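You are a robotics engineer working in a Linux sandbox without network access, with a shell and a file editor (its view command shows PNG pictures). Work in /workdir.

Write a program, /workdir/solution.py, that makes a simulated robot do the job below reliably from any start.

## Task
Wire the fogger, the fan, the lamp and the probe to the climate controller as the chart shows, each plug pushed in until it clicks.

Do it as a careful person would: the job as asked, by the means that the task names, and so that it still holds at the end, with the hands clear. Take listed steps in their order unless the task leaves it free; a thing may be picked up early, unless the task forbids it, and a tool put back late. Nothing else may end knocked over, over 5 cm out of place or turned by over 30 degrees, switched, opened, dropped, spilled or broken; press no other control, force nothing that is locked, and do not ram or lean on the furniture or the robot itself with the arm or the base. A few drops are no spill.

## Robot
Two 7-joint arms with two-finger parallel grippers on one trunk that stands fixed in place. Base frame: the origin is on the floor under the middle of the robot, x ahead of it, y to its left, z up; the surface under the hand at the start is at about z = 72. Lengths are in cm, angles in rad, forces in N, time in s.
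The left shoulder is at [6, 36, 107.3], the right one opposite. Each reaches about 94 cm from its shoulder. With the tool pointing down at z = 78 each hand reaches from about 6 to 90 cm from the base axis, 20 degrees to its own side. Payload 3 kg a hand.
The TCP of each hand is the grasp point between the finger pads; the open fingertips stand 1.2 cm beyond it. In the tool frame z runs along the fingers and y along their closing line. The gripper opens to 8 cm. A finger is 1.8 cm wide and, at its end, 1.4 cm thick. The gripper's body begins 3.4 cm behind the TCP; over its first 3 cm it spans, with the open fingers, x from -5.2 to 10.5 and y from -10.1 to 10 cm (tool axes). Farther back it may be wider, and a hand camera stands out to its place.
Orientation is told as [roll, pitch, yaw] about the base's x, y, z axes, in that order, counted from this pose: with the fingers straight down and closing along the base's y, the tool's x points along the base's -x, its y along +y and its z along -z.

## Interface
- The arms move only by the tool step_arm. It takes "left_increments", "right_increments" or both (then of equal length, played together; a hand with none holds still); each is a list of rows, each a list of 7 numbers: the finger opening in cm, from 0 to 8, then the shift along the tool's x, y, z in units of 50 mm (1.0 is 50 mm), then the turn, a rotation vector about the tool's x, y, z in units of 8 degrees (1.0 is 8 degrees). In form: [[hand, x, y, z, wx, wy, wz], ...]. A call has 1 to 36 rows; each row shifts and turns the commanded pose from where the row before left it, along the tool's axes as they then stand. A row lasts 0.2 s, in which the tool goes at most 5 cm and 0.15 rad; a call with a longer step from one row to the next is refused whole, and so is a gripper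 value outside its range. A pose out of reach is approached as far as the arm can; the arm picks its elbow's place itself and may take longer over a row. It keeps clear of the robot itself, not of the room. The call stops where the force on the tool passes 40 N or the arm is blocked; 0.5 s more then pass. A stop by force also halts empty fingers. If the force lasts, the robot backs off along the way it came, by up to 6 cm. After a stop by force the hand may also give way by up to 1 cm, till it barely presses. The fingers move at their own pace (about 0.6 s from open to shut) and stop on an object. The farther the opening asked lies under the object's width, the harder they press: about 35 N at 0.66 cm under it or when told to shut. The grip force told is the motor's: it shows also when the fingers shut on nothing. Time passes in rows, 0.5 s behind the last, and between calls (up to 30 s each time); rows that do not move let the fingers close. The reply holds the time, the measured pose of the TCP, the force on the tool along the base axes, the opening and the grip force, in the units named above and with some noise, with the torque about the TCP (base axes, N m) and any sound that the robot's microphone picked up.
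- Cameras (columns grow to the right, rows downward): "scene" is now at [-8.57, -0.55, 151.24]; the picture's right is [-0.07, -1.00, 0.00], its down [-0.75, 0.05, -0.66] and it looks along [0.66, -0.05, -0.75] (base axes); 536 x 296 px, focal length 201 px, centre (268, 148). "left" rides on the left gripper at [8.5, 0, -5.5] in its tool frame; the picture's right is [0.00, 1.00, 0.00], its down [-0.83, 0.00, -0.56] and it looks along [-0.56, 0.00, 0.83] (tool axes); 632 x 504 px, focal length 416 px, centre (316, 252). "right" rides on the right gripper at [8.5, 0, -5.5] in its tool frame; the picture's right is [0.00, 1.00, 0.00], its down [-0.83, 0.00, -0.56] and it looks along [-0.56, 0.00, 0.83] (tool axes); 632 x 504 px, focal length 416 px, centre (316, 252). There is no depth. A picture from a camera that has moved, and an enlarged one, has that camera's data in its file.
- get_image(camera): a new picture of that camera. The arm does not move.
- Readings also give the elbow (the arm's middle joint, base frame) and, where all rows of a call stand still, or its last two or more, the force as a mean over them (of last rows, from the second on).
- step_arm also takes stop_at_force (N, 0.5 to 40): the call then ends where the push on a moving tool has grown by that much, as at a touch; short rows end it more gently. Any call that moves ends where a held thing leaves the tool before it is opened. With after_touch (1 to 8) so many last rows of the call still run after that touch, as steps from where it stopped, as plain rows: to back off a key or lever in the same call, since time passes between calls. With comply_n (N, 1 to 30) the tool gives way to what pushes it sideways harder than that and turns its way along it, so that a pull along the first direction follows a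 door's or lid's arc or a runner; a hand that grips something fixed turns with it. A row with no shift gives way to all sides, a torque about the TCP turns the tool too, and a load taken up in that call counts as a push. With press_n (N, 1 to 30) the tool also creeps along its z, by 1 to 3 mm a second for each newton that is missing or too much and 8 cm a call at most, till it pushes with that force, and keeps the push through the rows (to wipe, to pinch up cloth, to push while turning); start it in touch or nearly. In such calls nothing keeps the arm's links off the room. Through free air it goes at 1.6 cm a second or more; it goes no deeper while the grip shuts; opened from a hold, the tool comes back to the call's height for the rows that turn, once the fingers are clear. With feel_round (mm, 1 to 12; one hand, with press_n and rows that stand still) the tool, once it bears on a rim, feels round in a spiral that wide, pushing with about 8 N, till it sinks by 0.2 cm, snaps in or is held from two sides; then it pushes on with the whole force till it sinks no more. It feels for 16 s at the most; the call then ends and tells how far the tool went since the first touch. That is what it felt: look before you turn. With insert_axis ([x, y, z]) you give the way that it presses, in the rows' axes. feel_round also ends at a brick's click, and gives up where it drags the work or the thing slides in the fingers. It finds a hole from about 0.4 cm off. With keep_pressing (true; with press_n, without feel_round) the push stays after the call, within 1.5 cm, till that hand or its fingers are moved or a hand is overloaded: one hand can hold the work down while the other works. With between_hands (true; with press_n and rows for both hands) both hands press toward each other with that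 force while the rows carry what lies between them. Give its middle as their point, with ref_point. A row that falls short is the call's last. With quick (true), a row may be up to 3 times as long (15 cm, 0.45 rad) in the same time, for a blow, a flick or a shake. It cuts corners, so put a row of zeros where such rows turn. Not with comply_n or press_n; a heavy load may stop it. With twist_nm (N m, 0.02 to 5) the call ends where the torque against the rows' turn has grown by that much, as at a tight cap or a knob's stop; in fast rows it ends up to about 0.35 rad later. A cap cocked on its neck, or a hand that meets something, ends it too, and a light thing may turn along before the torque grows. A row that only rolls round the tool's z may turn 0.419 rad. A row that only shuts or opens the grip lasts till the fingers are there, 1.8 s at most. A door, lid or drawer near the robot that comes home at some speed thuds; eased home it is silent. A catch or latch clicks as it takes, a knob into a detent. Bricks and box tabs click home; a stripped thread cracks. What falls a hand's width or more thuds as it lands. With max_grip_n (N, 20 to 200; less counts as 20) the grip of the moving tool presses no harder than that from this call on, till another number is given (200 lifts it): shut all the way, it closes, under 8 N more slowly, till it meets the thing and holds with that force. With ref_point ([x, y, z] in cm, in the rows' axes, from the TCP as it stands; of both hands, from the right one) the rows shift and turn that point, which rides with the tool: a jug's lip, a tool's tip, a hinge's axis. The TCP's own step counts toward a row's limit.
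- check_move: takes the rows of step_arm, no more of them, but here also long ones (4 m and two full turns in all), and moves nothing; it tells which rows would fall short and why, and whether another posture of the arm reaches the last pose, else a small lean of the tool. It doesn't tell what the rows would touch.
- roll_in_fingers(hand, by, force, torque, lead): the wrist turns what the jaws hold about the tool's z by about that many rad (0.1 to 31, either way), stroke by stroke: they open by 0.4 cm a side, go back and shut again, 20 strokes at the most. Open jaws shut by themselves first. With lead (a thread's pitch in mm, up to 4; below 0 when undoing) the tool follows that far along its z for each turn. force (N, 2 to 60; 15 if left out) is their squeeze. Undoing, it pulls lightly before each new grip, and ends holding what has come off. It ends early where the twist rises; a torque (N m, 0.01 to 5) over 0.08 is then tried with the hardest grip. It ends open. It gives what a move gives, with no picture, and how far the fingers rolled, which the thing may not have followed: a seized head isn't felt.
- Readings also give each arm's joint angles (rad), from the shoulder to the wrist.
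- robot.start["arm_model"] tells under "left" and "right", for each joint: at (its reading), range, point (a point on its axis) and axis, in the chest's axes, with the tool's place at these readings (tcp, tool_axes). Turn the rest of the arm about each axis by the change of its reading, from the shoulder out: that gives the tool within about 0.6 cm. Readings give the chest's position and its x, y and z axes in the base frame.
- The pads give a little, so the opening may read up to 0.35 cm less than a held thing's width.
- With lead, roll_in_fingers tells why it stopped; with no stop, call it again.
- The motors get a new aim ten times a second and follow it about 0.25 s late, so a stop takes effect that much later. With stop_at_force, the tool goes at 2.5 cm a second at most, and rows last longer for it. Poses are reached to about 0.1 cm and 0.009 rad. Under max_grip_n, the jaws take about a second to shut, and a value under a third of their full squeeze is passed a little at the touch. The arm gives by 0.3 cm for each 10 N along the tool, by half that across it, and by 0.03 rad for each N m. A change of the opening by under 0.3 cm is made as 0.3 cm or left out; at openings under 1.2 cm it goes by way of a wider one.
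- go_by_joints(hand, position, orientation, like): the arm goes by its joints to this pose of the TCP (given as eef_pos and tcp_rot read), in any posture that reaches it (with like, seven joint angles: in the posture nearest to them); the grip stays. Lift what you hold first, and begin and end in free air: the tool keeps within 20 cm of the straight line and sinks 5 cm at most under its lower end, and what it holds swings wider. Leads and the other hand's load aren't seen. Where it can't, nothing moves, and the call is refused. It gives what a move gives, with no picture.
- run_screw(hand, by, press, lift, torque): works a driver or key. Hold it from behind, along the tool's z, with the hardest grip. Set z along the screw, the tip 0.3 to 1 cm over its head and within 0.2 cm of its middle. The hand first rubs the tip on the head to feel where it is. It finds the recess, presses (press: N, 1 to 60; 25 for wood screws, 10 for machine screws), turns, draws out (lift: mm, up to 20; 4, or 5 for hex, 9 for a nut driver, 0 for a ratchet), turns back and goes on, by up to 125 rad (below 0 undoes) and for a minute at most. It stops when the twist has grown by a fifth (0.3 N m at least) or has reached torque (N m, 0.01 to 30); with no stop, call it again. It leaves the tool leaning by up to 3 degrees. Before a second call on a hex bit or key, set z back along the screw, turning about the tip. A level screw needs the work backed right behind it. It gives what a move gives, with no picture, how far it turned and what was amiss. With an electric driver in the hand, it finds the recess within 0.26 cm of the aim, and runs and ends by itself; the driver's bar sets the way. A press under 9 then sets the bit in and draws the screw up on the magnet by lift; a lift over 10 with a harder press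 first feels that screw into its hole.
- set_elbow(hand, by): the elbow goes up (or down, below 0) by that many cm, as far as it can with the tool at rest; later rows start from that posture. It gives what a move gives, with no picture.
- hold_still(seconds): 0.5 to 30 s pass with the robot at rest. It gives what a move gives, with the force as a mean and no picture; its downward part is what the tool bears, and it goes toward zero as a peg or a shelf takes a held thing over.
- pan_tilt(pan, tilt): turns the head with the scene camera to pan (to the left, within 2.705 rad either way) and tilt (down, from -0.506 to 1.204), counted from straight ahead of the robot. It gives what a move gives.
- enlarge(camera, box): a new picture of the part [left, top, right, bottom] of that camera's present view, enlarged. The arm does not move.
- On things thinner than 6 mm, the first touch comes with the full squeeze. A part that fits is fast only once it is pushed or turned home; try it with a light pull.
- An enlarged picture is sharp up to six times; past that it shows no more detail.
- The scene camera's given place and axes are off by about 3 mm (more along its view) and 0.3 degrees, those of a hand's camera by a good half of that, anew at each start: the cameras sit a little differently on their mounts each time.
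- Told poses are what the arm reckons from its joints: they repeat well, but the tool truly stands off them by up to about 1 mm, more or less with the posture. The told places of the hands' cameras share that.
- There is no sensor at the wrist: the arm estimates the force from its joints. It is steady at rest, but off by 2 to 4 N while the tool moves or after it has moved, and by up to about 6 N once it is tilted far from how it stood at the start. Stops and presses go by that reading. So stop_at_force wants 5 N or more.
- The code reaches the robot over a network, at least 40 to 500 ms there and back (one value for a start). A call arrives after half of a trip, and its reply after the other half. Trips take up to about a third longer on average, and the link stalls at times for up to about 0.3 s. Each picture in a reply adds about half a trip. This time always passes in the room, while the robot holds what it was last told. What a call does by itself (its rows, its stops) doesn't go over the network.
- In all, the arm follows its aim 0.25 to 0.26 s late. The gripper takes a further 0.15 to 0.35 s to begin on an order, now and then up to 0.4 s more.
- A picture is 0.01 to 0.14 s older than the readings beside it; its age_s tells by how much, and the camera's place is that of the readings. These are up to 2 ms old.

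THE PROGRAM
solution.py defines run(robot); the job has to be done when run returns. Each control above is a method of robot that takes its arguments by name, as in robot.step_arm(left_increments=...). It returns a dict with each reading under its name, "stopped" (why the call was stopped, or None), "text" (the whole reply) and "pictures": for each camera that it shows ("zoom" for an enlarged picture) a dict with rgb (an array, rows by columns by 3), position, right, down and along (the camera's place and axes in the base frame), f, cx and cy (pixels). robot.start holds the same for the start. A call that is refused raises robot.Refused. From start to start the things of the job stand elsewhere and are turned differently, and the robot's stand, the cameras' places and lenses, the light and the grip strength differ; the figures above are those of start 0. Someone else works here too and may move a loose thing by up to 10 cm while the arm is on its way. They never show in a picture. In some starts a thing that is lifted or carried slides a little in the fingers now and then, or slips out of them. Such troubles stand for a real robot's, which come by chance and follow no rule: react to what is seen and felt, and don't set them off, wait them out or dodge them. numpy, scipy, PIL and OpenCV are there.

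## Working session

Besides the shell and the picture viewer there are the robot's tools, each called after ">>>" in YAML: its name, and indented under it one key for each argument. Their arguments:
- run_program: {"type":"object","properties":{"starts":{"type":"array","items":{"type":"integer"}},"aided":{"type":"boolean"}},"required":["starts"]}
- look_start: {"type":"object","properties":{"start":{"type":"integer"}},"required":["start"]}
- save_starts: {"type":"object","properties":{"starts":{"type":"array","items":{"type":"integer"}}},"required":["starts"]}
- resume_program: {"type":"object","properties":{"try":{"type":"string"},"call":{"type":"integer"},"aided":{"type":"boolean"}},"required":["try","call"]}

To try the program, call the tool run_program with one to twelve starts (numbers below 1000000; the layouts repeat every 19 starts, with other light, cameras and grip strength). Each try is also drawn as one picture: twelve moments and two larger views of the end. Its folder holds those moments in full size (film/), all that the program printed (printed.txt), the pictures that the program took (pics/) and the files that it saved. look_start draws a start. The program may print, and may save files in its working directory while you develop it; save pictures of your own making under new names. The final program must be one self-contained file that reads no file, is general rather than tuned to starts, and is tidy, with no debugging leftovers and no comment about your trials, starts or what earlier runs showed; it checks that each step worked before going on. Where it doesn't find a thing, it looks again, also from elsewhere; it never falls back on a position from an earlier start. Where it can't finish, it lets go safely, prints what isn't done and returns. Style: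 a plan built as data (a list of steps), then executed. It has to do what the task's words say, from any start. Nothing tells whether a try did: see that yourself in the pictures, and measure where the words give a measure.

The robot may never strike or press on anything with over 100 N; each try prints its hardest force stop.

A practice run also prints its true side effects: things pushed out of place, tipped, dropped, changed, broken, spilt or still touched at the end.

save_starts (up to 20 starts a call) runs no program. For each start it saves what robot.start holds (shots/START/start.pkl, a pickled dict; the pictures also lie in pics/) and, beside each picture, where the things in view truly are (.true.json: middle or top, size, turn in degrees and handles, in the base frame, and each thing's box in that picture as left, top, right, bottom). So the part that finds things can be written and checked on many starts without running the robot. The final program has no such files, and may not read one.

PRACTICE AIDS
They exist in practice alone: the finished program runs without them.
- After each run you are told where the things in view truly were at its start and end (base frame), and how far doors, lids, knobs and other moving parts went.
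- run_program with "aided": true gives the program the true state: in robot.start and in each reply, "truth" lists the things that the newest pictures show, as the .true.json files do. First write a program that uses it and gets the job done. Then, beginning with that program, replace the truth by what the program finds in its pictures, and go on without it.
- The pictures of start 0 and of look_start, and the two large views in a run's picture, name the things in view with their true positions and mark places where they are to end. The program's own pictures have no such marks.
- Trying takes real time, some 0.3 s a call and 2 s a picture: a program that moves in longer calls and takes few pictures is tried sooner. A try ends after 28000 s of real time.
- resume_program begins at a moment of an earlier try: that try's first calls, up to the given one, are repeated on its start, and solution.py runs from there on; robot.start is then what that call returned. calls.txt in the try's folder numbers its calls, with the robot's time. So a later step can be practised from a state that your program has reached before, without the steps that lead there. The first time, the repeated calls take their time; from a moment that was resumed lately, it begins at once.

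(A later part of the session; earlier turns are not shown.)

```bash
cd /workdir && sed -n 1,520p dev/main.py
```

```text
"""Wire the fogger, the fan, the lamp and the probe to the climate controller.

Lengths are in cm and angles in degrees.  Work is planned in the bench frame: its origin lies on
the table under the middle of the controller's face, x runs into the faces, y to the left, z up.
A pose is (x, y, z, heading, roll, tilt).  A hand's heading is the side that its camera is on,
and tilt leans the fingers that way; a plug's heading is the way that its pin points.
"""
from dataclasses import dataclass, field
from itertools import product

import cv2
import numpy as np
from scipy.ndimage import map_coordinates
from scipy.optimize import least_squares
from scipy.spatial.transform import Rotation

# The wiring chart: lead, port of the controller, device.  The probe's lead is fixed to it.
CHART = [("blue", "FOG", "fogger"), ("red", "FAN", "fan"), ("yellow", "LIGHT", "lamp"),
         ("green", "PROBE", None)]

# The equipment: y of each socket, and solids as (x from, x to, y from, y to, height).
TABLE_Z = 72.0
SOCKET_Y = {"PROBE": 7.5, "FOG": 2.5, "LIGHT": -2.5, "FAN": -7.5,
            "fogger": -40.0, "lamp": -52.0, "fan": -64.0}
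SOCKET_Z, RING_RADIUS = 4.0, 0.92
PROBE_OUTLET = np.array([0.0, -20.0])
PROBE_TETHER = 37.0
BESIDE_Y = 14.0  # from here on to the left, a plug can be taken from above however near the row it lies
SIDE_WALL_Y = -104.0
SOLIDS = [
    (0, 7, -10.5, 10.5, 11.0),                                                  # controller
    (0, 6, -22.6, -17.4, 6.0), (2.5, 5, -21.2, -18.8, 12.0),                    # probe
    (0, 8, -44.3, -35.7, 7.0), (0.5, 8, -43.5, -36.5, 13.3), (2.8, 5.2, -41.2, -38.8, 16.3),  # fogger
    (0, 7, -55.8, -48.2, 7.0), (2.4, 5, -57.0, -47.0, 18.3),                    # lamp
    (0, 7, -68.3, -59.7, 7.0), (1.6, 5, -68.4, -59.6, 15.9),                    # fan
    (5, 25, -56.0, -10.5, 37.0), (7, 25, -10.5, 6.0, 37.0),                     # room for the chart
]

# A plug, about the middle of its body.
HALF_LENGTH, HALF_WIDTH, EDGE_RADIUS = 1.5, 0.7, 0.26
SLEEVE_END, SLEEVE_RADIUS = -2.65, 0.42
PIN_LENGTH = {"blue": 0.92, "red": 0.92, "yellow": 0.92, "green": 1.32}
CORD_HEIGHT = 0.45

# Pins go in level with the hand at this tilt: its camera then passes over the devices.
PLUGGING_TILT = 45.0
# The pin is offered this far nose up, since the push tips the hand down.
NOSE_UP = 1.0
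SNAG_FORCE = 10.0  # newtons: more than this on a carried plug means that a cord is caught
ATTEMPTS = 12
CORD_OPENING = 1.8
ARM_GIVE = np.array([0.015, 0.015, 0.03])  # cm per newton, along the tool's axes
LOOKOUT = {"left": np.array([-17.0, -2, 36, 90, 0, 34]), "right": np.array([-17.0, -43, 36, -90, 0, 34])}
PARKED = {"left": np.array([-17.0, 14, 36, 90, 0, 34]), "right": np.array([-17.0, -59, 36, -90, 0, 34])}
CLOSE_UP = {"left": np.array([-11.0, 0, 14, 45, 0, 45]), "right": np.array([-11.0, -52, 14, -45, 0, 45])}
MOUNT_PLAY = np.array([0.2, 0.2, 0.25, 0.3, 0.3, 0.3])  # how far a camera may sit off, along and about its axes
SIDE = {"left": 1, "right": -1}
UP = np.array([0.0, 0.0, 1.0])
FLIP = np.diag([1.0, -1.0, -1.0])


class Setback(Exception):
    """A step did not work as meant and has to be tried afresh."""


# ---------------------------------------------------------------------------------- geometry

def turn(heading, roll=0.0, tilt=0.0):
    return Rotation.from_euler("ZXY", [heading, roll, -tilt], degrees=True).as_matrix()


def angles(matrix, near=0.0):
    heading, roll, dip = Rotation.from_matrix(matrix).as_euler("ZXY", degrees=True)
    return np.array([near + wrap(heading - near), roll, -dip])


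def wrap(angle):
    return (angle + 180.0) % 360.0 - 180.0


def ahead(heading):
    return turn(heading)[:, 0]


def tool_axes(pose):
    return turn(*pose[3:]) @ FLIP


def shifted(pose, shift):
    return np.r_[pose[:3] + shift, pose[3:]]


def between(start, end, step=1.0, swing=7.0):
    """Evenly spaced poses after start, up to end."""
    change = end - start
    count = int(np.ceil(max(np.linalg.norm(change[:3]) / step, np.abs(change[3:]).sum() / swing, 1)))
    return [start + change * k / count for k in range(1, count + 1)]


def block(xs, ys, zs, step):
    """Points on the surface of a box."""
    axes = [np.linspace(a, b, int(np.ceil(abs(b - a) / step)) + 1) for a, b in (xs, ys, zs)]
    grid = np.stack(np.meshgrid(*axes, indexing="ij"), -1)
    inner = np.zeros(grid.shape[:3], bool)
    inner[1:-1, 1:-1, 1:-1] = True
    return grid[~inner]


PALM = np.vstack([
    block((-2, 2), (-10.2, 10.2), (-5, -3.4), 0.8),
    block((-2.7, 2.7), (-10.2, 10.2), (-10.5, -5), 0.8),
    block((-5.2, -3), (-2, 2), (-8.4, -4.6), 0.5),
    block((-1.25, 1.25), (-1.4, 1.4), (-2.5, 0), 0.6) @ turn(0, 0, 34).T + [8.5, 0, -5.5],
    block((-4.4, 4.4), (-4.4, 4.4), (-24, -10.7), 2.2)])
FINGER = np.vstack([block((-0.9, 0.9), (0, 1.4), (-0.8, 1.2), 0.25),
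                    block((-1.1, 1.1), (0.2, 2.8), (-3.4, -1.6), 0.5)])


def finger_points(opening):
    finger = FINGER + [0, opening / 2, 0]
    return np.vstack([finger, finger * [1, -1, 1]])


def tip_depth(tilt):
    """How far the lowest edge of the fingertips lies under the TCP."""
    return 1.2 * np.cos(np.radians(tilt)) + 0.9 * np.sin(np.radians(tilt))


def rounded_body():
    ways = block((-1, 1), (-1, 1), (-1, 1), 0.25)
    ways /= np.linalg.norm(ways, axis=1, keepdims=True)
    core = np.array([HALF_LENGTH, HALF_WIDTH, HALF_WIDTH]) - EDGE_RADIUS
    return np.vstack([ways[(ways * signs >= 0).all(1)] * EDGE_RADIUS + core * signs
                      for signs in product((-1, 1), repeat=3)])


BODY = rounded_body()


@dataclass
class Plug:
    colour: str
    middle: np.ndarray
    axes: np.ndarray
    quality: float = 1.0

    @property
    def heading(self):
        return angles(self.axes)[0]

    def along(self, distance):
        return self.middle + distance * self.axes[:, 0]

    @property
    def tip(self):
        return self.along(HALF_LENGTH + PIN_LENGTH[self.colour])

    def carried(self, origin, axes):
        return Plug(self.colour, origin + axes @ self.middle, axes @ self.axes, self.quality)

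    def relative(self, origin, axes):
        return self.carried(-axes.T @ origin, axes.T)


@dataclass(eq=False)
class End:
    """One plug of a lead, with the hand that handles it and the socket that it is meant for."""
    colour: str
    hand: str
    socket: str
    mouth: np.ndarray
    seated: bool = False
    clicked: bool = False
    snagged: bool = False
    snags: int = 0
    nudges: int = 0
    attempts_left: int = ATTEMPTS
    sweeps_left: int = 6
    tried: list = field(default_factory=list)
    laid_at: list = field(default_factory=list)

    def __str__(self):
        return f"the {self.colour} plug for the {self.socket} socket"

    @property
    def home(self):
        return Plug(self.colour, self.mouth - [HALF_LENGTH, 0, 0], np.eye(3))

    def tries_at(self, pose):
        """How often the hand has gone for this plug at about that pose."""
        return sum(np.linalg.norm(pose[:3] - old[:3]) < 1 and abs(pose[3] - old[3]) < 6 for old in self.tried)

    def snag(self, what):
        """Note that something got in this plug's way, and return that as a setback."""
        self.snagged, self.snags = True, self.snags + 1
        return Setback(f"{what} {self}")


# ------------------------------------------------------------------------------------ vision

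def remounted(eye, axes, mount):
    """A camera's place and axes, corrected for the way that it sits on its mount."""
    return eye + mount[:3] @ axes, Rotation.from_rotvec(mount[3:], degrees=True).as_matrix() @ axes


class View:
    """A picture with its camera in the bench frame."""

    def __init__(self, picture, origin, axes, mount):
        self.rgb = np.asarray(picture["rgb"], np.float32)
        told = np.array([picture[key] for key in ("right", "down", "along")], float)
        self.eye, self.axes = remounted((picture["position"] - origin) @ axes, told @ axes, mount)
        self.f = picture["f"]
        self.centre = np.array([picture["cx"], picture["cy"]]) - 0.5
        red, green, blue = cv2.split(cv2.GaussianBlur(self.rgb, (0, 0), 0.7))
        warm, cool = np.log((red + 8) / (green + 8)), np.log((blue + 8) / (green + 8))
        self.masks = {"blue": (cool > 0.25) & (warm < -0.2) & (blue > 55),
                      "red": (warm > 0.52) & (red > 55),
                      "green": (warm < -0.25) & (cool < -0.15) & (green > 45),
                      "yellow": (cool < -0.6) & (np.abs(warm - 0.1) < 0.2) & (green > 75)}
        self.metal = np.clip((cool - np.median(cool)) / 0.2, 0, 1) * ~np.any(list(self.masks.values()), axis=0)
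        self.contrast = {"blue": blue - red, "red": red - green, "green": green - red,
                         "yellow": (red + green) / 2 - blue, "ring": blue}

    def project(self, points):
        local = (points - self.eye) @ self.axes.T
        return self.centre + self.f * local[..., :2] / np.maximum(local[..., 2:], 1e-3)

    def scale(self, point):
        """Pixels per cm at a point."""
        return self.f / ((point - self.eye) @ self.axes[2])

    def at_height(self, pixel, z):
        ray = np.r_[(np.asarray(pixel) - self.centre) / self.f, 1.0] @ self.axes
        return self.eye + ray * (z - self.eye[2]) / min(ray[2], -1e-3)

    def shows(self, pixels, border=2):
        return ((pixels > border) & (pixels < np.array(self.rgb.shape[1::-1]) - 1 - border)).all(-1)

    def others(self, colour):
        return np.any([mask for name, mask in self.masks.items() if name != colour], axis=0)


def sample(image, pixels):
    return map_coordinates(image, [pixels[..., 1], pixels[..., 0]], np.float32, order=1, mode="nearest")


def fit_outline(view, contrast, outline, middle, axes, slack, reach):
    """Move a shape till its outline lies where the contrast falls off.

    outline(middle, axes) gives points round the shape in its own axes and which of them count;
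    slack holds how far it may be expected to shift along and turn about those axes.
    Returns its middle, its axes and the share of the outline that lies on an edge.
    """
    stiffness = np.diag((0.1 / np.r_[slack[:3], np.radians(slack[3:])]) ** 2)
    offset, quality = np.zeros(6), 0.0
    for share in (1, 1, 0.6, 0.4, 0.25, 0.15):
        local, usable = outline(middle, axes)
        points = middle + local @ axes.T
        pixels, scale = view.project(points), view.scale(middle)
        usable = usable & view.shows(pixels)
        if scale <= 0 or usable.sum() < 20:
            return middle, axes, 0.0
        normals = (np.roll(pixels, -1, 0) - np.roll(pixels, 1, 0))[:, ::-1] * [1, -1]
        normals /= np.linalg.norm(normals, axis=1, keepdims=True) + 1e-9
        normals *= np.sign((normals * (pixels - pixels.mean(0))).sum())
        span = max(2.5, reach * share * scale)
        steps = np.arange(-span - 1, span + 1.01, 0.5)
        profile = sample(contrast, pixels[:, None] + steps[None, :, None] * normals[:, None])
        fall, steps = profile[:, :-4] - profile[:, 4:], steps[2:-2]
        peak = (fall * np.exp(-0.5 * (steps / span) ** 2)).argmax(1)
        height = fall[np.arange(len(fall)), peak]
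        crest = np.clip(fall - 0.6 * height[:, None], 0, None) * (np.abs(steps - steps[peak, None]) <= 2.5)
        miss = (crest @ steps) / (crest.sum(1) + 1e-9) / scale
        found = usable & (height > max(5.0, 0.25 * np.percentile(height[usable], 75)))
        pull = np.stack([((view.project(points + 0.01 * way) - pixels) * normals).sum(1)
                         for way in axes.T], 1) / (0.01 * scale)
        jacobian = np.hstack([pull, np.cross(local, pull)])
        step, tolerance = np.zeros(6), max(0.015, 0.5 / scale)
        for loose in (12, 6, 3, 1.5, 1):
            weight = found / (1 + ((miss - jacobian @ step) / (loose * tolerance)) ** 2)
            normal = jacobian.T * weight * min(1.0, 0.03 / tolerance) ** 2
            step = np.linalg.solve(normal @ jacobian + stiffness, normal @ miss - stiffness @ offset)
        offset += step
        middle, axes = middle + axes @ step[:3], axes @ Rotation.from_rotvec(step[3:]).as_matrix()
        quality = (found & (np.abs(miss - jacobian @ step) < 2.5 * tolerance)).sum() / usable.sum()
    return middle, axes, quality


def fit_plug(view, guess, slack, reach=0.5):
    hidden = cv2.dilate(view.others(guess.colour).astype(np.uint8), np.ones((5, 5), np.uint8))

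    def outline(middle, axes):
        pixels = view.project(middle + BODY @ axes.T)
        hull = cv2.convexHull(pixels.astype(np.float32), returnPoints=False)[:, 0]
        hull = np.r_[hull, hull[0]]
        length = np.r_[0, np.cumsum(np.linalg.norm(np.diff(pixels[hull], axis=0), axis=1))]
        marks = np.linspace(0, length[-1], 100, endpoint=False)
        local = np.stack([np.interp(marks, length, BODY[hull, k]) for k in range(3)], 1)
        pixels = view.project(middle + local @ axes.T)
        sleeve = view.project(middle + np.outer(np.linspace(-HALF_LENGTH, SLEEVE_END, 6), axes[:, 0]))
        gap = np.linalg.norm(pixels[:, None] - sleeve, axis=2).min(1) / view.scale(middle)
        return local, (gap > SLEEVE_RADIUS + 0.08) & (sample(hidden, pixels) < 0.5)

    return Plug(guess.colour, *fit_outline(view, view.contrast[guess.colour], outline,
                                           guess.middle, guess.axes, slack, reach))


def likeness(view, colour, middles, axes):
    """Up to 1: how well the colour covers a plug's body and sleeve and stops around it, and a pin shows."""
    paint = (view.masks[colour] + 0.5 * view.others(colour)).astype(np.float32)
    parts = [(0.6, paint, product((-1.15, -0.6, 0, 0.6, 1.15), (-0.45, 0, 0.45))),
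             (0.2, paint, product((-1.9, -2.2, -2.5), (0,))),
             (0.2, view.metal, product((1.85, 2.0, 2.15), (0,))),
             (-0.3, paint, product((2.1, 2.4), (-0.3, 0, 0.3))),
             (-0.3, view.masks[colour], product((-2.3, -2.7), (-0.62, 0.62))),
             (-0.5, paint, product((-1.2, -0.4, 0.4, 1.2), (-1.3, 1.3)))]
    score, shown = 0.0, True
    for weight, evidence, spots in parts:
        pixels = view.project(middles[..., None, :] + np.array(list(spots)) @ np.swapaxes(axes, -1, -2)[..., :2, :])
        score, shown = score + weight * sample(evidence, pixels).mean(-1), shown & view.shows(pixels).all(-1)
    return score * shown


def resting_plug(view, guess):
    """The plug near a guess: flat on the table or, where that fits much better, propped up on cords."""
    def on_table(middle, axes):
        return view.at_height(view.project(middle), -(BODY @ axes[2]).min())

    best = fit_plug(view, guess, (1, 1, 0.01, 0.1, 0.1, 30))
    to_beat = best.quality + 0.2
    for roll, tilt in product((-25, 25), (-12, 12)):
        if to_beat < 1:
            axes = guess.axes @ turn(0, roll, tilt)
            plug = fit_plug(view, Plug(guess.colour, on_table(guess.middle, axes), axes), (1, 1, 0.3, 15, 8, 30))
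            if plug.quality > to_beat:
                heading = np.degrees(np.arctan2(plug.axes[1, 0], plug.axes[0, 0]))
                to_beat = plug.quality
                best = Plug(guess.colour, on_table(plug.middle, plug.axes), turn(heading), plug.quality - 0.2)
    best.quality *= likeness(view, best.colour, best.middle, best.axes)
    return best


def lying_plugs(view, colour):
    """The plugs of one colour that lie on the table in this view."""
    scale = view.scale(view.at_height(view.centre, HALF_WIDTH))
    disc = cv2.getStructuringElement(cv2.MORPH_ELLIPSE, (int(0.8 * scale) | 1,) * 2)
    whole = cv2.morphologyEx(view.masks[colour].astype(np.uint8), cv2.MORPH_CLOSE, disc)
    cores = cv2.distanceTransform(whole, cv2.DIST_L2, 5) > 0.42 * scale
    count, labels = cv2.connectedComponents(cores.astype(np.uint8))
    turns = np.array([turn(heading) for heading in range(0, 360, 12)])
    plugs = []
    for label in range(1, count):
        near = cv2.distanceTransform((labels != label).astype(np.uint8), cv2.DIST_L2, 3) < 1.8 * scale
        pixels = np.argwhere(near)[:, ::-1]
        pixels = pixels[(pixels % max(1, round(scale / 5)) == 0).all(1)]
        middles = np.array([view.at_height(pixel, HALF_WIDTH) for pixel in pixels])
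        scores = likeness(view, colour, middles[:, None], turns)
        for _ in range(2):  # the best match and, unless it is clear, the best one that points the other way
            spot, way = np.unravel_index(scores.argmax(), scores.shape)
            if scores.max() > 0.3 and on_worktop(middles[spot] - [2.5, 0, 0]):
                plugs.append(resting_plug(view, Plug(colour, middles[spot], turns[way])))
                if plugs[-1].quality > 0.6:
                    break
            scores[:, turns[:, :, 0] @ turns[way, :, 0] > 0] = 0
    plugs.sort(key=lambda plug: -plug.quality)
    return [plug for k, plug in enumerate(plugs)
            if plug.quality > 0.3 and on_worktop(plug.middle) and on_worktop(plug.tip - [0.7, 0, 0])
            and all(np.linalg.norm(plug.middle - better.middle) > 2.5 for better in plugs[:k])]


def lead_across(view, plug, rear, reach):
    """The colour of another lead that shows over the plug, from rear on and within reach of its axis."""
    spots = np.array(list(product(np.arange(rear, 1.4, 0.15), np.arange(-reach, reach + 0.01, 0.15), (0.6,))))
    pixels = view.project(plug.middle + spots @ plug.axes.T)
    counts = {colour: (sample(mask, pixels) > 0.5).sum()
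              for colour, mask in view.masks.items() if colour != plug.colour}
    colour = max(counts, key=counts.get)
    return colour if counts[colour] >= 8 else None


def lead_beside(view, plug):
    """At which spots along the front of a held plug another lead shows on one flank only."""
    spots = np.array([[(x, y, 0) for y in (-1.2, -1.05, -0.9, -0.75, 0.75, 0.9, 1.05, 1.2)]
                      for x in np.arange(0.2, 1, 0.15)])
    seen = sample(view.others(plug.colour), view.project(plug.middle + spots @ plug.axes.T)) > 0.5
    return seen & ~seen[:, ::-1]


def held_plug(view, guess):
    """The plug in the fingers.  Its tilt shows poorly from above and is taken to be about as it was."""
    def refined(start):
        first = fit_plug(view, start, (0.6, 0.3, 0.4, 0.2, 1.0, 5))
        return max(first, fit_plug(view, first, (0.6, 0.3, 0.4, 0.2, 1.0, 5)), key=lambda plug: plug.quality)

    best = refined(guess)
    if best.quality < 0.55:
        for shift, drop, skew in product((0, -0.8, 0.8), (0, -0.6), (0, -20, 20)):
            plug = refined(Plug(guess.colour, guess.along(shift) + drop * UP, guess.axes @ turn(skew)))
            best = plug if plug.quality > best.quality + 0.1 else best
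    return best


def plug_at_socket(view, end):
    """The end's plug if it sticks in its socket, else None."""
    home, found = end.home, []
    middles = home.middle + list(product(np.arange(-1, 0.3, 0.25), (-0.6, -0.3, 0, 0.3, 0.6), (0,)))
    scores = likeness(view, end.colour, middles, home.axes)
    for middle, score in zip(middles[np.argsort(-scores)[:5]], np.sort(scores)[::-1]):
        if score > 0.3:
            plug = fit_plug(view, Plug(end.colour, middle, home.axes), (0.6, 0.4, 0.03, 10, 1, 4), 0.35)
            x, y, _ = plug.middle - home.middle
            if plug.quality > 0.45 and -1.1 < x < 0.5 and abs(y) < 0.9 and abs(plug.heading) < 12:
                found.append(plug)
    return max(found, key=lambda plug: plug.quality, default=None)


def on_worktop(point):
    x, y, _ = point
    return -42 < x < 8 and -95 < y < 48 and not any(x0 < x and y0 < y < y1 for x0, _, y0, y1, _ in SOLIDS)


def socket_rings(view):
    """The middles of all pale rings of a socket's size, taken to be at a socket's height."""
    grey = cv2.resize(view.rgb.mean(2), None, fx=2, fy=2, interpolation=cv2.INTER_CUBIC)
    rings = []
    for level in range(60, 215, 12):
        contours, tree = cv2.findContours((grey > level).astype(np.uint8), cv2.RETR_CCOMP, cv2.CHAIN_APPROX_NONE)
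        for k, contour in enumerate(contours):
            if tree[0, k, 3] >= 0 or tree[0, k, 2] < 0 or not 40 < len(contour) < 500:
                continue
            centre, size, _ = cv2.fitEllipse(contour)
            area = cv2.contourArea(contour)
            if abs(area - np.pi / 4 * size[0] * size[1]) > 0.03 * area:
                continue
            middle = view.at_height(np.array(centre) / 2 - 0.25, SOCKET_Z)
            radius = np.ptp(contour[:, 0, 0]) / 4 / view.scale(middle)
            if 0.85 < radius / RING_RADIUS < 1.25 and all(np.linalg.norm(middle - ring) > 1 for ring in rings):
                rings.append(middle)
    return rings


def fit_row(rings):
    """Match rings to the row of sockets: its (x, y, heading), or None."""
    rings, ys = np.array(rings).reshape(-1, 3)[:, :2], np.array(list(SOCKET_Y.values()))
    best = []
    for first, second, y in product(rings, rings, ys[:4]):
        if first[1] - second[1] > 25:
            left = (first - second) / np.linalg.norm(first - second)
            gaps = np.linalg.norm(first + np.outer(ys - y, left)[:, None] - rings, axis=2)
            pairs = [(ys[k], *rings[gaps[k].argmin()]) for k in range(len(ys)) if gaps[k].min() < 1.2]
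            best = max(best, pairs, key=len)
    best = np.array(best).reshape(-1, 3)
    if (best[:, 0] > -20).sum() < 3 or (best[:, 0] < -20).sum() < 2:
        return None
    left, origin = np.polyfit(best[:, 0], best[:, 1:], 1)
    return *origin, np.degrees(np.arctan2(-left[0], left[1]))


def fit_ring(view, guess):
    around = np.linspace(0, 2 * np.pi, 80, endpoint=False)
    circle = RING_RADIUS * np.stack([0 * around, np.cos(around), np.sin(around)], 1)
    starts = guess + list(product(np.arange(-1.1, 1.11, 0.05), np.arange(-0.9, 0.91, 0.1), np.arange(-0.8, 0.81, 0.2)))
    rims = view.project(starts[:, None, None] + np.stack([0.85 * circle[::2], 1.15 * circle[::2]]))
    inner, outer = sample(view.contrast["ring"], rims).mean(2).T
    middle, _, quality = fit_outline(view, view.contrast["ring"], lambda *_: (circle, np.ones(80, bool)),
                                     starts[(inner - outer).argmax()], np.eye(3), (1, 1, 1, 0.1, 0.1, 0.1), 0.15)
    return middle, quality


def fit_mounts(sightings):
    """The row's (x, y, heading) and each camera's mount, from rings given as (hand, view, y, middle)."""
    def parts(values):
        return values[:3], dict(zip(SIDE, values[3:].reshape(2, 6)))

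    def misses(values):
        (x, y, heading), mounts = parts(values)
        found = [mount / MOUNT_PLAY for mount in mounts.values()] + [values[:3] / 2]
        for hand, view, socket_y, middle in sightings:
            eye, axes = remounted(view.eye, view.axes, mounts[hand])
            ring = axes @ ([x, y, SOCKET_Z] + socket_y * ahead(heading + 90) - eye)
            seen = view.axes @ (middle - view.eye)
            found.append((ring[:2] - seen[:2] * ring[2] / seen[2]) / 0.08)
        return np.concatenate(found)

    return parts(least_squares(misses, np.zeros(15), loss="soft_l1", f_scale=2).x)


# ---------------------------------------------------------------------------------- the table

class Table:
    """Height maps of what stands and lies on the table, to keep the hand clear of it."""
    CELL = 0.1
    CORNER = np.array([-48.0, -100.0])
    SHAPE = (730, 1550)

    def __init__(self, plugs=(), cords=None, seated=()):
        self.plugs, self.cords = list(plugs), cords or {}
        self.fixed = np.zeros(self.SHAPE, np.float32)
        for x0, x1, y0, y1, height in SOLIDS:
            (i0, j0), (i1, j1) = self.cells(np.array([[x0 - 0.45, y0 - 0.6], [x1 + 0.6, y1 + 0.6]]))
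            self.fixed[i0:i1, j0:j1] = np.maximum(self.fixed[i0:i1, j0:j1], height + 0.2)
        for end in seated:
            self.draw(self.fixed, end.home, 0.4)
        self.things = self.fixed.copy()
        for plug in self.plugs:
            self.draw(self.things, plug, 0.25)

    @classmethod
    def cells(cls, points):
        return np.clip(np.round((points[..., :2] - cls.CORNER) / cls.CELL), 0, np.array(cls.SHAPE) - 1).astype(int)

    @classmethod
    def places(cls, mask):
        return np.argwhere(mask) * cls.CELL + cls.CORNER

    @classmethod
    def cords_in(cls, view):
        """For each colour, the cells in which it is seen."""
        rows, columns = np.indices(cls.SHAPE) * cls.CELL + cls.CORNER[:, None, None]
```

```bash
cd /workdir && sed -n 520,1000p dev/main.py
```

```text
        rows, columns = np.indices(cls.SHAPE) * cls.CELL + cls.CORNER[:, None, None]
        pixels = view.project(np.dstack([rows, columns, np.full(cls.SHAPE, CORD_HEIGHT / 2)])).astype(np.float32)
        return {colour: (cv2.remap(mask.astype(np.uint8), pixels, None, cv2.INTER_NEAREST) > 0) & (rows < 4)
                for colour, mask in view.masks.items()}

    @classmethod
    def draw(cls, heights, plug, margin):
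        nose = HALF_LENGTH + PIN_LENGTH[plug.colour]
        for rear, front, radius in ((SLEEVE_END, 0, SLEEVE_RADIUS), (0, nose, 0.25),
                                    (-HALF_LENGTH, HALF_LENGTH, HALF_WIDTH)):
            corners = [plug.along(x) + y * (radius + margin) * ahead(plug.heading + 90)
                       for x, y in ((rear - margin, -1), (rear - margin, 1), (front + margin, 1), (front + margin, -1))]
            layer = np.zeros_like(heights)
            cv2.fillConvexPoly(layer, cls.cells(np.array(corners))[:, ::-1].astype(np.int32),
                               float(plug.middle[2] + radius))
            np.maximum(heights, layer, out=heights)

    @classmethod
    def clearance(cls, heights, pose, points):
        """How far points of the tool stay above the map."""
        points = pose[:3] + points @ tool_axes(pose).T
        return (points[:, 2] - heights[tuple(cls.cells(points).T)]).min()

    def admits(self, pose, opening, heights=None):
        heights = self.things if heights is None else heights
        return (self.clearance(heights, pose, PALM) > 0
                and self.clearance(heights, pose, finger_points(opening)) > -0.02)

    def foreign_distance(self, colour):
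        """For each cell, the distance to the nearest lead of another colour."""
        taken = np.any([mask for name, mask in self.cords.items() if name != colour], axis=0)
        return cv2.distanceTransform((~taken).astype(np.uint8), cv2.DIST_L2, 3) * self.CELL

    def cord_spots(self, colour):
        """Points along a cord, each with the cord's direction there."""
        cord = self.places(self.cords[colour])
        pieces = [cord[np.linalg.norm(cord - spot, axis=1) < 1.5] for spot in np.unique(np.round(cord), axis=0)]
        return [(piece.mean(0), np.linalg.eigh(np.cov(piece.T))[1][:, 1]) for piece in pieces
                if len(piece) > 40 and on_worktop(np.r_[piece.mean(0), 0])]


@dataclass
class Grasp:
    pose: np.ndarray
    opening: float
    straight: bool
    skew: float
    cost: float


def tips_at(spot, heading, tilt, lift):
    """The hand with the lowest edge of its fingertips `lift` above a spot on the table."""
    lead = 1.2 * np.sin(np.radians(tilt)) - 0.9 * np.cos(np.radians(tilt)) if tilt > 25 else 0.0
    return np.r_[spot[:2] - lead * ahead(heading)[:2], tip_depth(tilt) + lift, heading, 0.0, tilt]


def facing(hand, heading, tilt):
    """A heading as this hand's wrist counts it, or None if it does not turn that far."""
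    outward = 100 + wrap(SIDE[hand] * heading - 100)
    low, high = (0, 170) if tilt > 25 else (-20, 215)
    return SIDE[hand] * outward if low <= outward <= high else None


def footprint(pose, half_width):
    """The cells in which the fingertips, or the gap between them, come down to a cord's height."""
    points = pose[:3] + block((-0.9, 0.9), (-half_width, half_width), (1.0, 1.2), 0.2) @ tool_axes(pose).T
    return tuple(Table.cells(points[points[:, 2] < CORD_HEIGHT + 0.1]).T)


def grasps(table, plug, hand):
    """Ways to take a lying plug, best first.  Only straight ones are fit for plugging it in."""
    distance = table.foreign_distance(plug.colour)
    neighbours = Table([other for other in table.plugs if other.colour != plug.colour]).things
    options = [(True, PLUGGING_TILT, skew, 0, back) for skew in (0, 8, -8, 15, -15) for back in (0.75, 0.55)]
    options += [(False, tilt, skew, flip, back) for tilt, flip, back in product((45, 20, 0), (0, 180), (0, 0.4, -0.4))
                for skew in (0, 15, -15, 25, -25, 35, -35, 45, -45, 55, -55, 65, -65)]
    found = []
    for straight, tilt, skew, flip, back in options:
        heading = facing(hand, plug.heading + skew + flip, tilt)
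        if heading is None:
            continue
        low = tips_at(plug.along(-back), heading, tilt, 0.12)
        if table.clearance(table.things, low, PALM) <= 0:
            continue
        opening = next((width for width in (2.5, 3.2, 4.0, 4.8, 5.6, 6.4)
                        if width > 2.2 + abs(skew) / 25 and table.admits(low, width)), None)
        if opening is None or not all(table.admits(low, width, neighbours) for width in np.arange(2.5, opening, 1.5)):
            continue
        crowded = distance[footprint(low, opening / 2 + 1.4)].min() < 0.25
        cost = abs(skew) / 15 + 4 * (not straight) + 2 * bool(flip) + 1.5 * crowded + (45 - tilt) / 45
        cost += abs(back - 0.75 * straight)
        lift = max(0.38 * crowded, 0.8 * (plug.middle[2] - HALF_WIDTH))
        found.append(Grasp(shifted(low, UP * lift), opening, straight, abs(skew), cost))
    return sorted(found, key=lambda grasp: grasp.cost)


def rakes(table, plug, roll_at):
    """Poses from which shut fingertips can draw the plug or its cord away from the faces."""
    cord = Table.places(table.cords[plug.colour])
    cord = cord[(np.linalg.norm(cord - plug.middle[:2], axis=1) < 35) & (cord[:, 0] < 0)]
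    found = []
    for y in plug.middle[1] + np.arange(-30, 30, 0.5):
        lane = cord[np.abs(cord[:, 1] - y) < 1.6]
        if len(lane) < 40:
            continue
        distance = abs(y - plug.along(-1.6)[1])
        on_plug = distance < 1.3
        x = max(plug.middle[0], plug.along(-HALF_LENGTH)[0]) + HALF_WIDTH if on_plug else lane[:, 0].max()
        for gap in (0.9, 0.6, 0.35):
            lift = max(0.55, 1.45 - gap) if on_plug else 0.05
            roll = roll_at(np.array([x, y, 0]))
            pose = np.array([x + gap - 0.2, y, tip_depth(45) + lift + 1.4 * abs(np.sin(np.radians(roll))), 0, roll, 45])
            if table.admits(pose, 0, table.fixed if on_plug else None):
                found.append((distance + 3 * (0.9 - gap), pose, 4.0 if on_plug else min(9.0, 4.5 + distance / 3)))
                break
    return [option[1:] for option in sorted(found, key=lambda option: option[0])]


def sweeps(table, plug, colour, hand, inward):
    """Strokes (from, to) with which shut fingertips can push another lead's cord off the plug."""
    cord, own = Table.places(table.cords[colour]), Table.places(table.cords[plug.colour])[::5]
    distance = np.linalg.norm(cord - plug.middle[:2], axis=1)
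    if not (distance < 4).any():
        return []
    crossing = cord[distance < distance.min() + 0.5].mean(0) - plug.middle[:2]
    found = []
    for spot, course in table.cord_spots(colour):
        if not 3.5 < np.linalg.norm(spot - plug.middle[:2]) < 8:
            continue
        normal = course[::-1] * [1, -1]
        for way, (outward, tilt) in product((normal, -normal), ((90, 20), (90, 0), (50, 45), (15, 45), (130, 20))):
            start, stop = (tips_at(spot + reach * way, SIDE[hand] * outward, tilt, 0.08) for reach in (-2.4, 2.6))
            if all(table.admits(pose, 0) for pose in [start, *between(start, stop, 0.7)]):
                in_lane = len(own) and segment_distance(own, spot - 2.4 * way, spot + 3.5 * way).min() < 1.8
                cost = np.linalg.norm(spot - plug.middle[:2]) + 4 * in_lane - 2 * crossing @ way + tilt / 45
                found.append((cost - (way[0] if inward else -way[0]), start, stop))
    return [option[1:] for option in sorted(found, key=lambda option: option[0])]


def tows(table, colour, plug_at, hand):
    """Ways (from, to) to pinch a cord and draw its plug into the clear, best first."""
    distance, found = table.foreign_distance(colour), []
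    for spot, course in table.cord_spots(colour):
        length = np.linalg.norm(spot - plug_at)
        if not 4.5 < length < 35:
            continue
        away = np.degrees(np.arctan2(*course[::-1] * np.copysign(1, course @ (spot - plug_at))))
        holds = []
        for tilt, skew, flip in product((0, 45), (0, 30, -30, 55, -55), (0, 180)):
            heading = facing(hand, away + skew + flip, 45)
            start = None if heading is None else tips_at(spot, heading, tilt, 0.06)
            if start is not None and table.admits(start, CORD_OPENING):
                between_tips, under_tips = (distance[footprint(start, CORD_OPENING / 2 + more)].min() < 0.25
                                            for more in (0, 1.4))
                holds.append((length / 4 + abs(skew) / 25 + tilt / 30 + 6 * between_tips + 4 * under_tips, start))
        for (cost, start), bend in product(sorted(holds, key=lambda hold: hold[0])[:1], (0, 35, -35, 70, -70)):
            shift = 8 * ahead(away + bend)
            taut = spot + shift[:2] - plug_at
            drawn = taut * max(0, 1 - length / np.linalg.norm(taut))
            goal = plug_at + drawn
            if spot[0] + shift[0] > -31 and all(map(lambda pose: table.admits(pose, CORD_OPENING + 0.6, table.fixed),
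                                                    between(start, shifted(start, shift)))):
                cost += 0.3 * max(goal[0] + 13, 0) - min(distance[tuple(table.cells(goal))], 3)
                found.append((cost - min(np.linalg.norm(drawn), 6), start, shifted(start, shift)))
    return [option[1:] for option in sorted(found, key=lambda option: option[0])]


def segment_distance(points, start, end):
    way = end - start
    share = np.clip(((points - start) * way).sum(-1) / ((way * way).sum(-1) + 1e-9), 0, 1)
    return np.linalg.norm(points - start - share[..., None] * way, axis=-1)


def free_places(table, end, plug, tether, earlier):
    """Spots in the open to lay a plug down, best first.

    tether is (anchor, length) or None; earlier are the plugs that go into the controller before this one.
    """
    side = SIDE[end.hand]
    span = (-4, 26) if end.hand == "left" else (-70, -36)
    spots = np.array([(x, y) for x, y in product(range(-28, -6), range(*span))
                      if x < -15 or (x < -10 and y > 9) or (earlier and y > BESIDE_Y)], float)
    if tether:
        spots = spots[np.linalg.norm(spots - tether[0], axis=1) < tether[1]]
    distance = table.foreign_distance(plug.colour)
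    room = np.min([distance[tuple(table.cells(spots + [0, side * y]).T)] for y in (-1.5, 0, 2)], axis=0)
    cost = 0.15 * np.linalg.norm(spots - plug.middle[:2], axis=1) + 3 * np.clip(3.2 - room, 0, None)
    cord = np.vstack([Table.places(table.cords[plug.colour]), plug.middle[:2]])
    trail = cord[np.abs(np.linalg.norm(cord - plug.middle[:2], axis=1) - 22).argmin()]
    for other in table.plugs:
        if other.colour != plug.colour:
            cost += 2 * np.clip(3.5 - segment_distance(other.middle[:2], spots, trail), 0, None)
            cost += np.clip(4.5 - segment_distance(other.middle[:2], spots - [0, 8], spots + [0, 8]), 0, None)
    for other in earlier:  # a plug that is carried back over this cord hooks it and drags it along
        cord = Table.places(table.cords[other.colour])[::10]
        cord = cord[cord[:, 1] > other.mouth[1] - 5, None]
        crossings = np.where(segment_distance(cord, spots, trail) < 0.6, np.linalg.norm(cord - spots, axis=2), np.inf)
        nearest = crossings.min(0, initial=np.inf)
        cost += 2 * np.isfinite(nearest) + 0.4 * np.clip(9 - nearest, 0, None)
    for spot in end.laid_at:
        cost += 0.4 * np.clip(6 - np.linalg.norm(spots - spot, axis=1), 0, None)
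    return spots[np.argsort(cost)]


# -------------------------------------------------------------------------------------- robot

class Rig:
    """The robot's arms and hand cameras, in the bench frame."""

    def __init__(self, robot):
        self.robot, self.state = robot, robot.start
        self.origin, self.axes = np.array([0.0, 0.0, TABLE_Z]), np.eye(3)
        self.headings = {hand: 180.0 * side for hand, side in SIDE.items()}
        self.openings = {hand: 8.0 for hand in SIDE}
        self.mounts = {hand: np.zeros(6) for hand in SIDE}
        self.bench_known = False

    def shift_bench(self, x, y, heading):
        self.origin, self.axes = self.in_base([x, y, 0]), self.axes @ turn(heading)
        self.bench_known = True

    def call(self, name, **arguments):
        try:
            reply = getattr(self.robot, name)(**arguments)
        except self.robot.Refused as refusal:
            raise Setback(f"{name} was refused: {refusal}")
        if "left_eef_pos" in reply:
            self.state = reply
            for hand in SIDE:
                self.headings[hand] = self.pose(hand)[3]
        return reply

    def step(self, hand, rows, **options):
        return self.call("step_arm", **{hand + "_increments": rows}, **options)

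    def pose(self, hand):
        axes = self.axes.T @ Rotation.from_euler("xyz", self.state[hand + "_tcp_rot"]).as_matrix() @ turn(180)
        return np.r_[(self.state[hand + "_eef_pos"] - self.origin) @ self.axes, angles(axes, self.headings[hand])]

    def is_at(self, hand, pose, distance=1.0, angle=5.0):
        miss = self.pose(hand) - pose
        return np.linalg.norm(miss[:3]) < distance and np.abs(miss[3:]).max() < angle

    def width(self, hand):
        return self.state[hand + "_gripper_width"]

    def joints(self, hand):
        return np.array(self.state[hand + "_joint angles"])

    def in_base(self, point):
        return self.origin + self.axes @ point

    def rows(self, hand, poses):
        rows, last = [], self.pose(hand)
        for pose in poses:
            axes = tool_axes(last)
            twist = Rotation.from_matrix(axes.T @ tool_axes(pose)).as_rotvec(degrees=True)
            rows.append(np.r_[self.openings[hand], (pose[:3] - last[:3]) @ axes / 5, twist / 8].tolist())
            last = pose
        return rows

    def route(self, hand, waypoints, step, swing=6.5):
        waypoints = [self.pose(hand), *waypoints]
        return [pose for start, end in zip(waypoints, waypoints[1:]) for pose in between(start, end, step, swing)]

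    def can_reach(self, hand, *waypoints):
        rows = self.rows(hand, self.route(hand, waypoints, 10.0, 25.0))
        return "every row is in reach" in self.call("check_move", **{hand + "_increments": rows[:36]})["text"]

    def move(self, hand, *waypoints, step=3.0, touch=None):
        """Go through the waypoints.  With touch (N), stop at that force and return True."""
        poses = self.route(hand, waypoints, step)
        options = {"stop_at_force": touch} if touch else {}
        while poses:
            room = self.elbow_room(hand)
            wary = hand == "right" and (room < 26 or any(abs(pose[3]) < 40 for pose in poses[:16]))
            count = 4 if wary and room < 50 else 8 if wary else 16
            part, poses = poses[:count], poses[count:]
            reply = self.step(hand, self.rows(hand, part), **options)
            if not reply["stopped"] and not self.is_at(hand, part[-1]):
                reply = self.step(hand, self.rows(hand, self.route(hand, part[-1:], step)[:36]), **options)
            if reply["stopped"]:
                if touch and "as much as was asked" in reply["stopped"]:
                    return True
                raise Setback(f"the {hand} arm was stopped: {reply['stopped']}")
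            if not self.is_at(hand, part[-1]):
                raise Setback(f"the {hand} arm fell short of its pose")
            if self.elbow_room(hand) < min(16, room - 0.5):
                self.call("set_elbow", hand=hand, by=5)
                raise Setback(f"the {hand} elbow came near the wall")
        return False

    def settle(self, hand, pose):
        if not self.is_at(hand, pose, 0.1, 0.8):
            self.move(hand, pose)

    def go_by_joints(self, hand, pose, like):
        axes = self.axes @ turn(*pose[3:]) @ turn(180)
        self.headings[hand] = pose[3]
        self.call("go_by_joints", hand=hand, position=self.in_base(pose[:3]).tolist(),
                  orientation=Rotation.from_matrix(axes).as_euler("xyz").tolist(), like=like.tolist())

    def elbow_room(self, hand):
        if not self.bench_known:
            return np.inf
        return (self.state[hand + "_elbow"] - self.origin) @ self.axes[:, 1] - SIDE_WALL_Y

    def grip(self, hand, opening):
        self.openings[hand] = opening
        self.step(hand, [[opening, 0, 0, 0, 0, 0, 0]] * 2)

    def feel_in(self, hand, force, spiral):
        """Push the held plug ahead, feeling round for the hole (spiral in mm).  True if it clicks."""
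        way = ahead(0) @ tool_axes(self.pose(hand))
        return clicked(self.step(hand, [[0] * 7] * 10, press_n=force, insert_axis=way.tolist(), feel_round=spiral))

    def rock_in(self, hand, force, pivot, heading, tilt):
        """Push the held plug ahead while turning it about a pivot.  True if it clicks."""
        pose = self.pose(hand)
        axes = tool_axes(pose)
        twist = Rotation.from_matrix(axes.T @ turn(heading, pose[4], tilt) @ FLIP).as_rotvec(degrees=True)
        count = int(np.linalg.norm(twist) / 1.2) + 1
        rows = [[0, 0, 0, 0, *(twist / count / 8).tolist()]] * count + [[0] * 7] * 3
        return clicked(self.step(hand, rows, press_n=force, insert_axis=(ahead(0) @ axes).tolist(),
                                 ref_point=((pivot - pose[:3]) @ axes).tolist()))

    def ease(self, hand):
        """Take back a push that lasts, so that the hand stays where it is when the fingers open."""
        force = np.array(self.state[hand + "_force"]) @ self.axes @ tool_axes(self.pose(hand))
        if np.linalg.norm(force) > 8:
            self.step(hand, [np.r_[self.openings[hand], 0.85 * force * ARM_GIVE / 5 / 2, 0, 0, 0].tolist()] * 2)

    def look(self, hand):
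        picture = self.call("get_image", camera=hand)["pictures"][hand]
        return View(picture, self.origin, self.axes, self.mounts[hand])

    def look_at(self, hand, view, point, radius):
        """An enlarged picture around a point, from where the view was taken."""
        height, width = view.rgb.shape[:2]
        half = np.array([width / height, 1]) * np.clip(radius * view.scale(point), height / 12, height / 2)
        centre = np.clip(view.project(point), half, [width, height] - half)
        box = [int(round(edge)) for edge in np.r_[centre - half, centre + half]]
        picture = self.call("enlarge", camera=hand, box=box)["pictures"]["zoom"]
        return View(picture, self.origin, self.axes, self.mounts[hand])


def clicked(reply):
    heard = [line for line in reply["text"].splitlines() if line.startswith("heard")]
    return any(sound in line for line in heard for sound in ("snap", "click"))


# ---------------------------------------------------------------------------------------- job

class Job:
    def __init__(self, robot):
        self.rig = Rig(robot)
        self.ends = [End(colour, hand, socket, np.array([0.0, SOCKET_Y[socket], SOCKET_Z]))
                     for colour, port, device in CHART
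                     for hand, socket in (("left", port), ("right", device)) if socket]
        self.held = {hand: None for hand in SIDE}
        self.postures = {}
        self.table = Table()

    def plan(self):
        steps = [(self.find_bench,), (self.calibrate,)]
        for colour, _, device in CHART:
            steps += [(self.make_room, hand) for hand in SIDE if device]
            steps += [(self.connect, end) for end in self.ends if end.colour == colour]
        return steps + [(self.inspect,)]

    @property
    def seated(self):
        return [end for end in self.ends if end.seated]

    def due_before(self, end):
        return [other for other in self.ends[:self.ends.index(end)] if not other.seated]

    # -- looking

    def find_bench(self):
        """Find the row of sockets, which fixes the bench frame."""
        rig, rings = self.rig, []
        for x, y, z in ((50, 0, 26), (44, 0, 32), (48, 10, 30), (48, -10, 30)):
            for hand, middle in (("left", 24), ("right", -30)):
                rig.move(hand, np.array([x, middle + y, z, 180 * SIDE[hand], 0, -10]))
                rings += socket_rings(rig.look(hand))
            row = fit_row(rings)
            if row:
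                return rig.shift_bench(*row)
        raise Setback("the sockets were not found")

    def calibrate(self):
        """Look at the sockets from three sides, to learn how the cameras sit and just where the row is."""
        rig, sightings = self.rig, []

        def note(hand, view):
            for y in SOCKET_Y.values():
                mouth = np.array([0.0, y, SOCKET_Z])
                if view.shows(view.project(mouth), 25):
                    middle, quality = fit_ring(view, mouth)
                    if quality > 0.8:
                        sightings.append((hand, view, y, middle))

        def look_closely(hand):
            note(hand, self.overlook(hand))
            self.travel(hand, CLOSE_UP[hand])
            note(hand, rig.look(hand))
            self.withdraw(hand)

        for hand in ("right", "left"):
            note(hand, rig.look(hand))
            self.travel(hand, PARKED[hand])
            self.postures[hand] = rig.joints(hand)
        for hand in ("right", "left"):
            self.attempt(hand, look_closely, hand)
        row, rig.mounts = fit_mounts(sightings)
        rig.shift_bench(*row)

    def overlook(self, hand, shift=(0, 0, 0)):
        """Park the other hand and look down on this hand's half of the table."""
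        for other in SIDE:
            if other != hand and not self.rig.is_at(other, PARKED[other]):
                self.rig.move(other, PARKED[other], step=4.0)
        self.rig.openings[hand] = 8.0
        self.rig.move(hand, shifted(LOOKOUT[hand], shift), step=4.0)
        return self.rig.look(hand)

    def survey(self, hand, shift=(0, 0, 0)):
        view = self.overlook(hand, shift)
        plugs = [plug for colour in view.masks for plug in lying_plugs(view, colour)
                 if not any(end.colour == colour and np.linalg.norm(
                     view.at_height(view.project(end.home.middle), HALF_WIDTH) - plug.middle) < 2.5
                            for end in self.seated)]
        for end in self.seated:
            if end.hand == hand and any(plug.colour == end.colour and plug.quality > 0.55 for plug in plugs):
                end.seated = plug_at_socket(view, end) is not None
        self.table = Table(plugs, Table.cords_in(view), self.seated)
        return view

    def on_table(self, end):
        """The clearest plug of the end's colour, with a leaning to its hand's side."""
        return max((plug for plug in self.table.plugs if plug.colour == end.colour),
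                   key=lambda plug: plug.quality + 0.012 * SIDE[end.hand] * plug.middle[1], default=None)

    def locate(self, end):
        """The plug, lying on the table or hanging in its socket; None if it is not to be seen."""
        side, found = SIDE[end.hand], []
        for x, y, z in ((0, 0, 0), (6, -6, -8), (-5, 12, 0), (-10, -6, 0), (7, 6, -10), (0, -12, 4)):
            view = self.survey(end.hand, (x, side * y, z))
            plug = plug_at_socket(view, end) or self.on_table(end)
            if plug:
                found.append((plug, self.table))
                if plug.quality > 0.55:
                    break
        if not found:
            return None
        plug, self.table = max(found, key=lambda pair: pair[0].quality)
        return plug

    def measure_held(self, hand, view):
        """Renew the pose of the held plug in the tool's axes, and return the plug as it is seen."""
        rig = self.rig
        if rig.width(hand) < 0.9:
            raise Setback("the plug has slipped out")
        pose = rig.pose(hand)
        guess = self.held[hand].carried(pose[:3], tool_axes(pose))
        plug = held_plug(rig.look_at(hand, view, guess.middle, 2.7), guess)
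        if plug.quality < 0.4:
            raise Setback("the plug is not to be seen in the fingers")
        self.held[hand] = plug.relative(pose[:3], tool_axes(pose))
        return plug

    def is_home(self, end, view):
        """Whether the plug sits against its socket's face."""
        plug = plug_at_socket(self.rig.look_at(end.hand, view, end.home.middle, 3.5), end)
        return plug is not None and plug.middle[0] > end.home.middle[0] - 0.55

    # -- moving

    def way_to(self, hand, goal):
        """Waypoints of the lowest way to a pose that is clear of the devices and within reach."""
```

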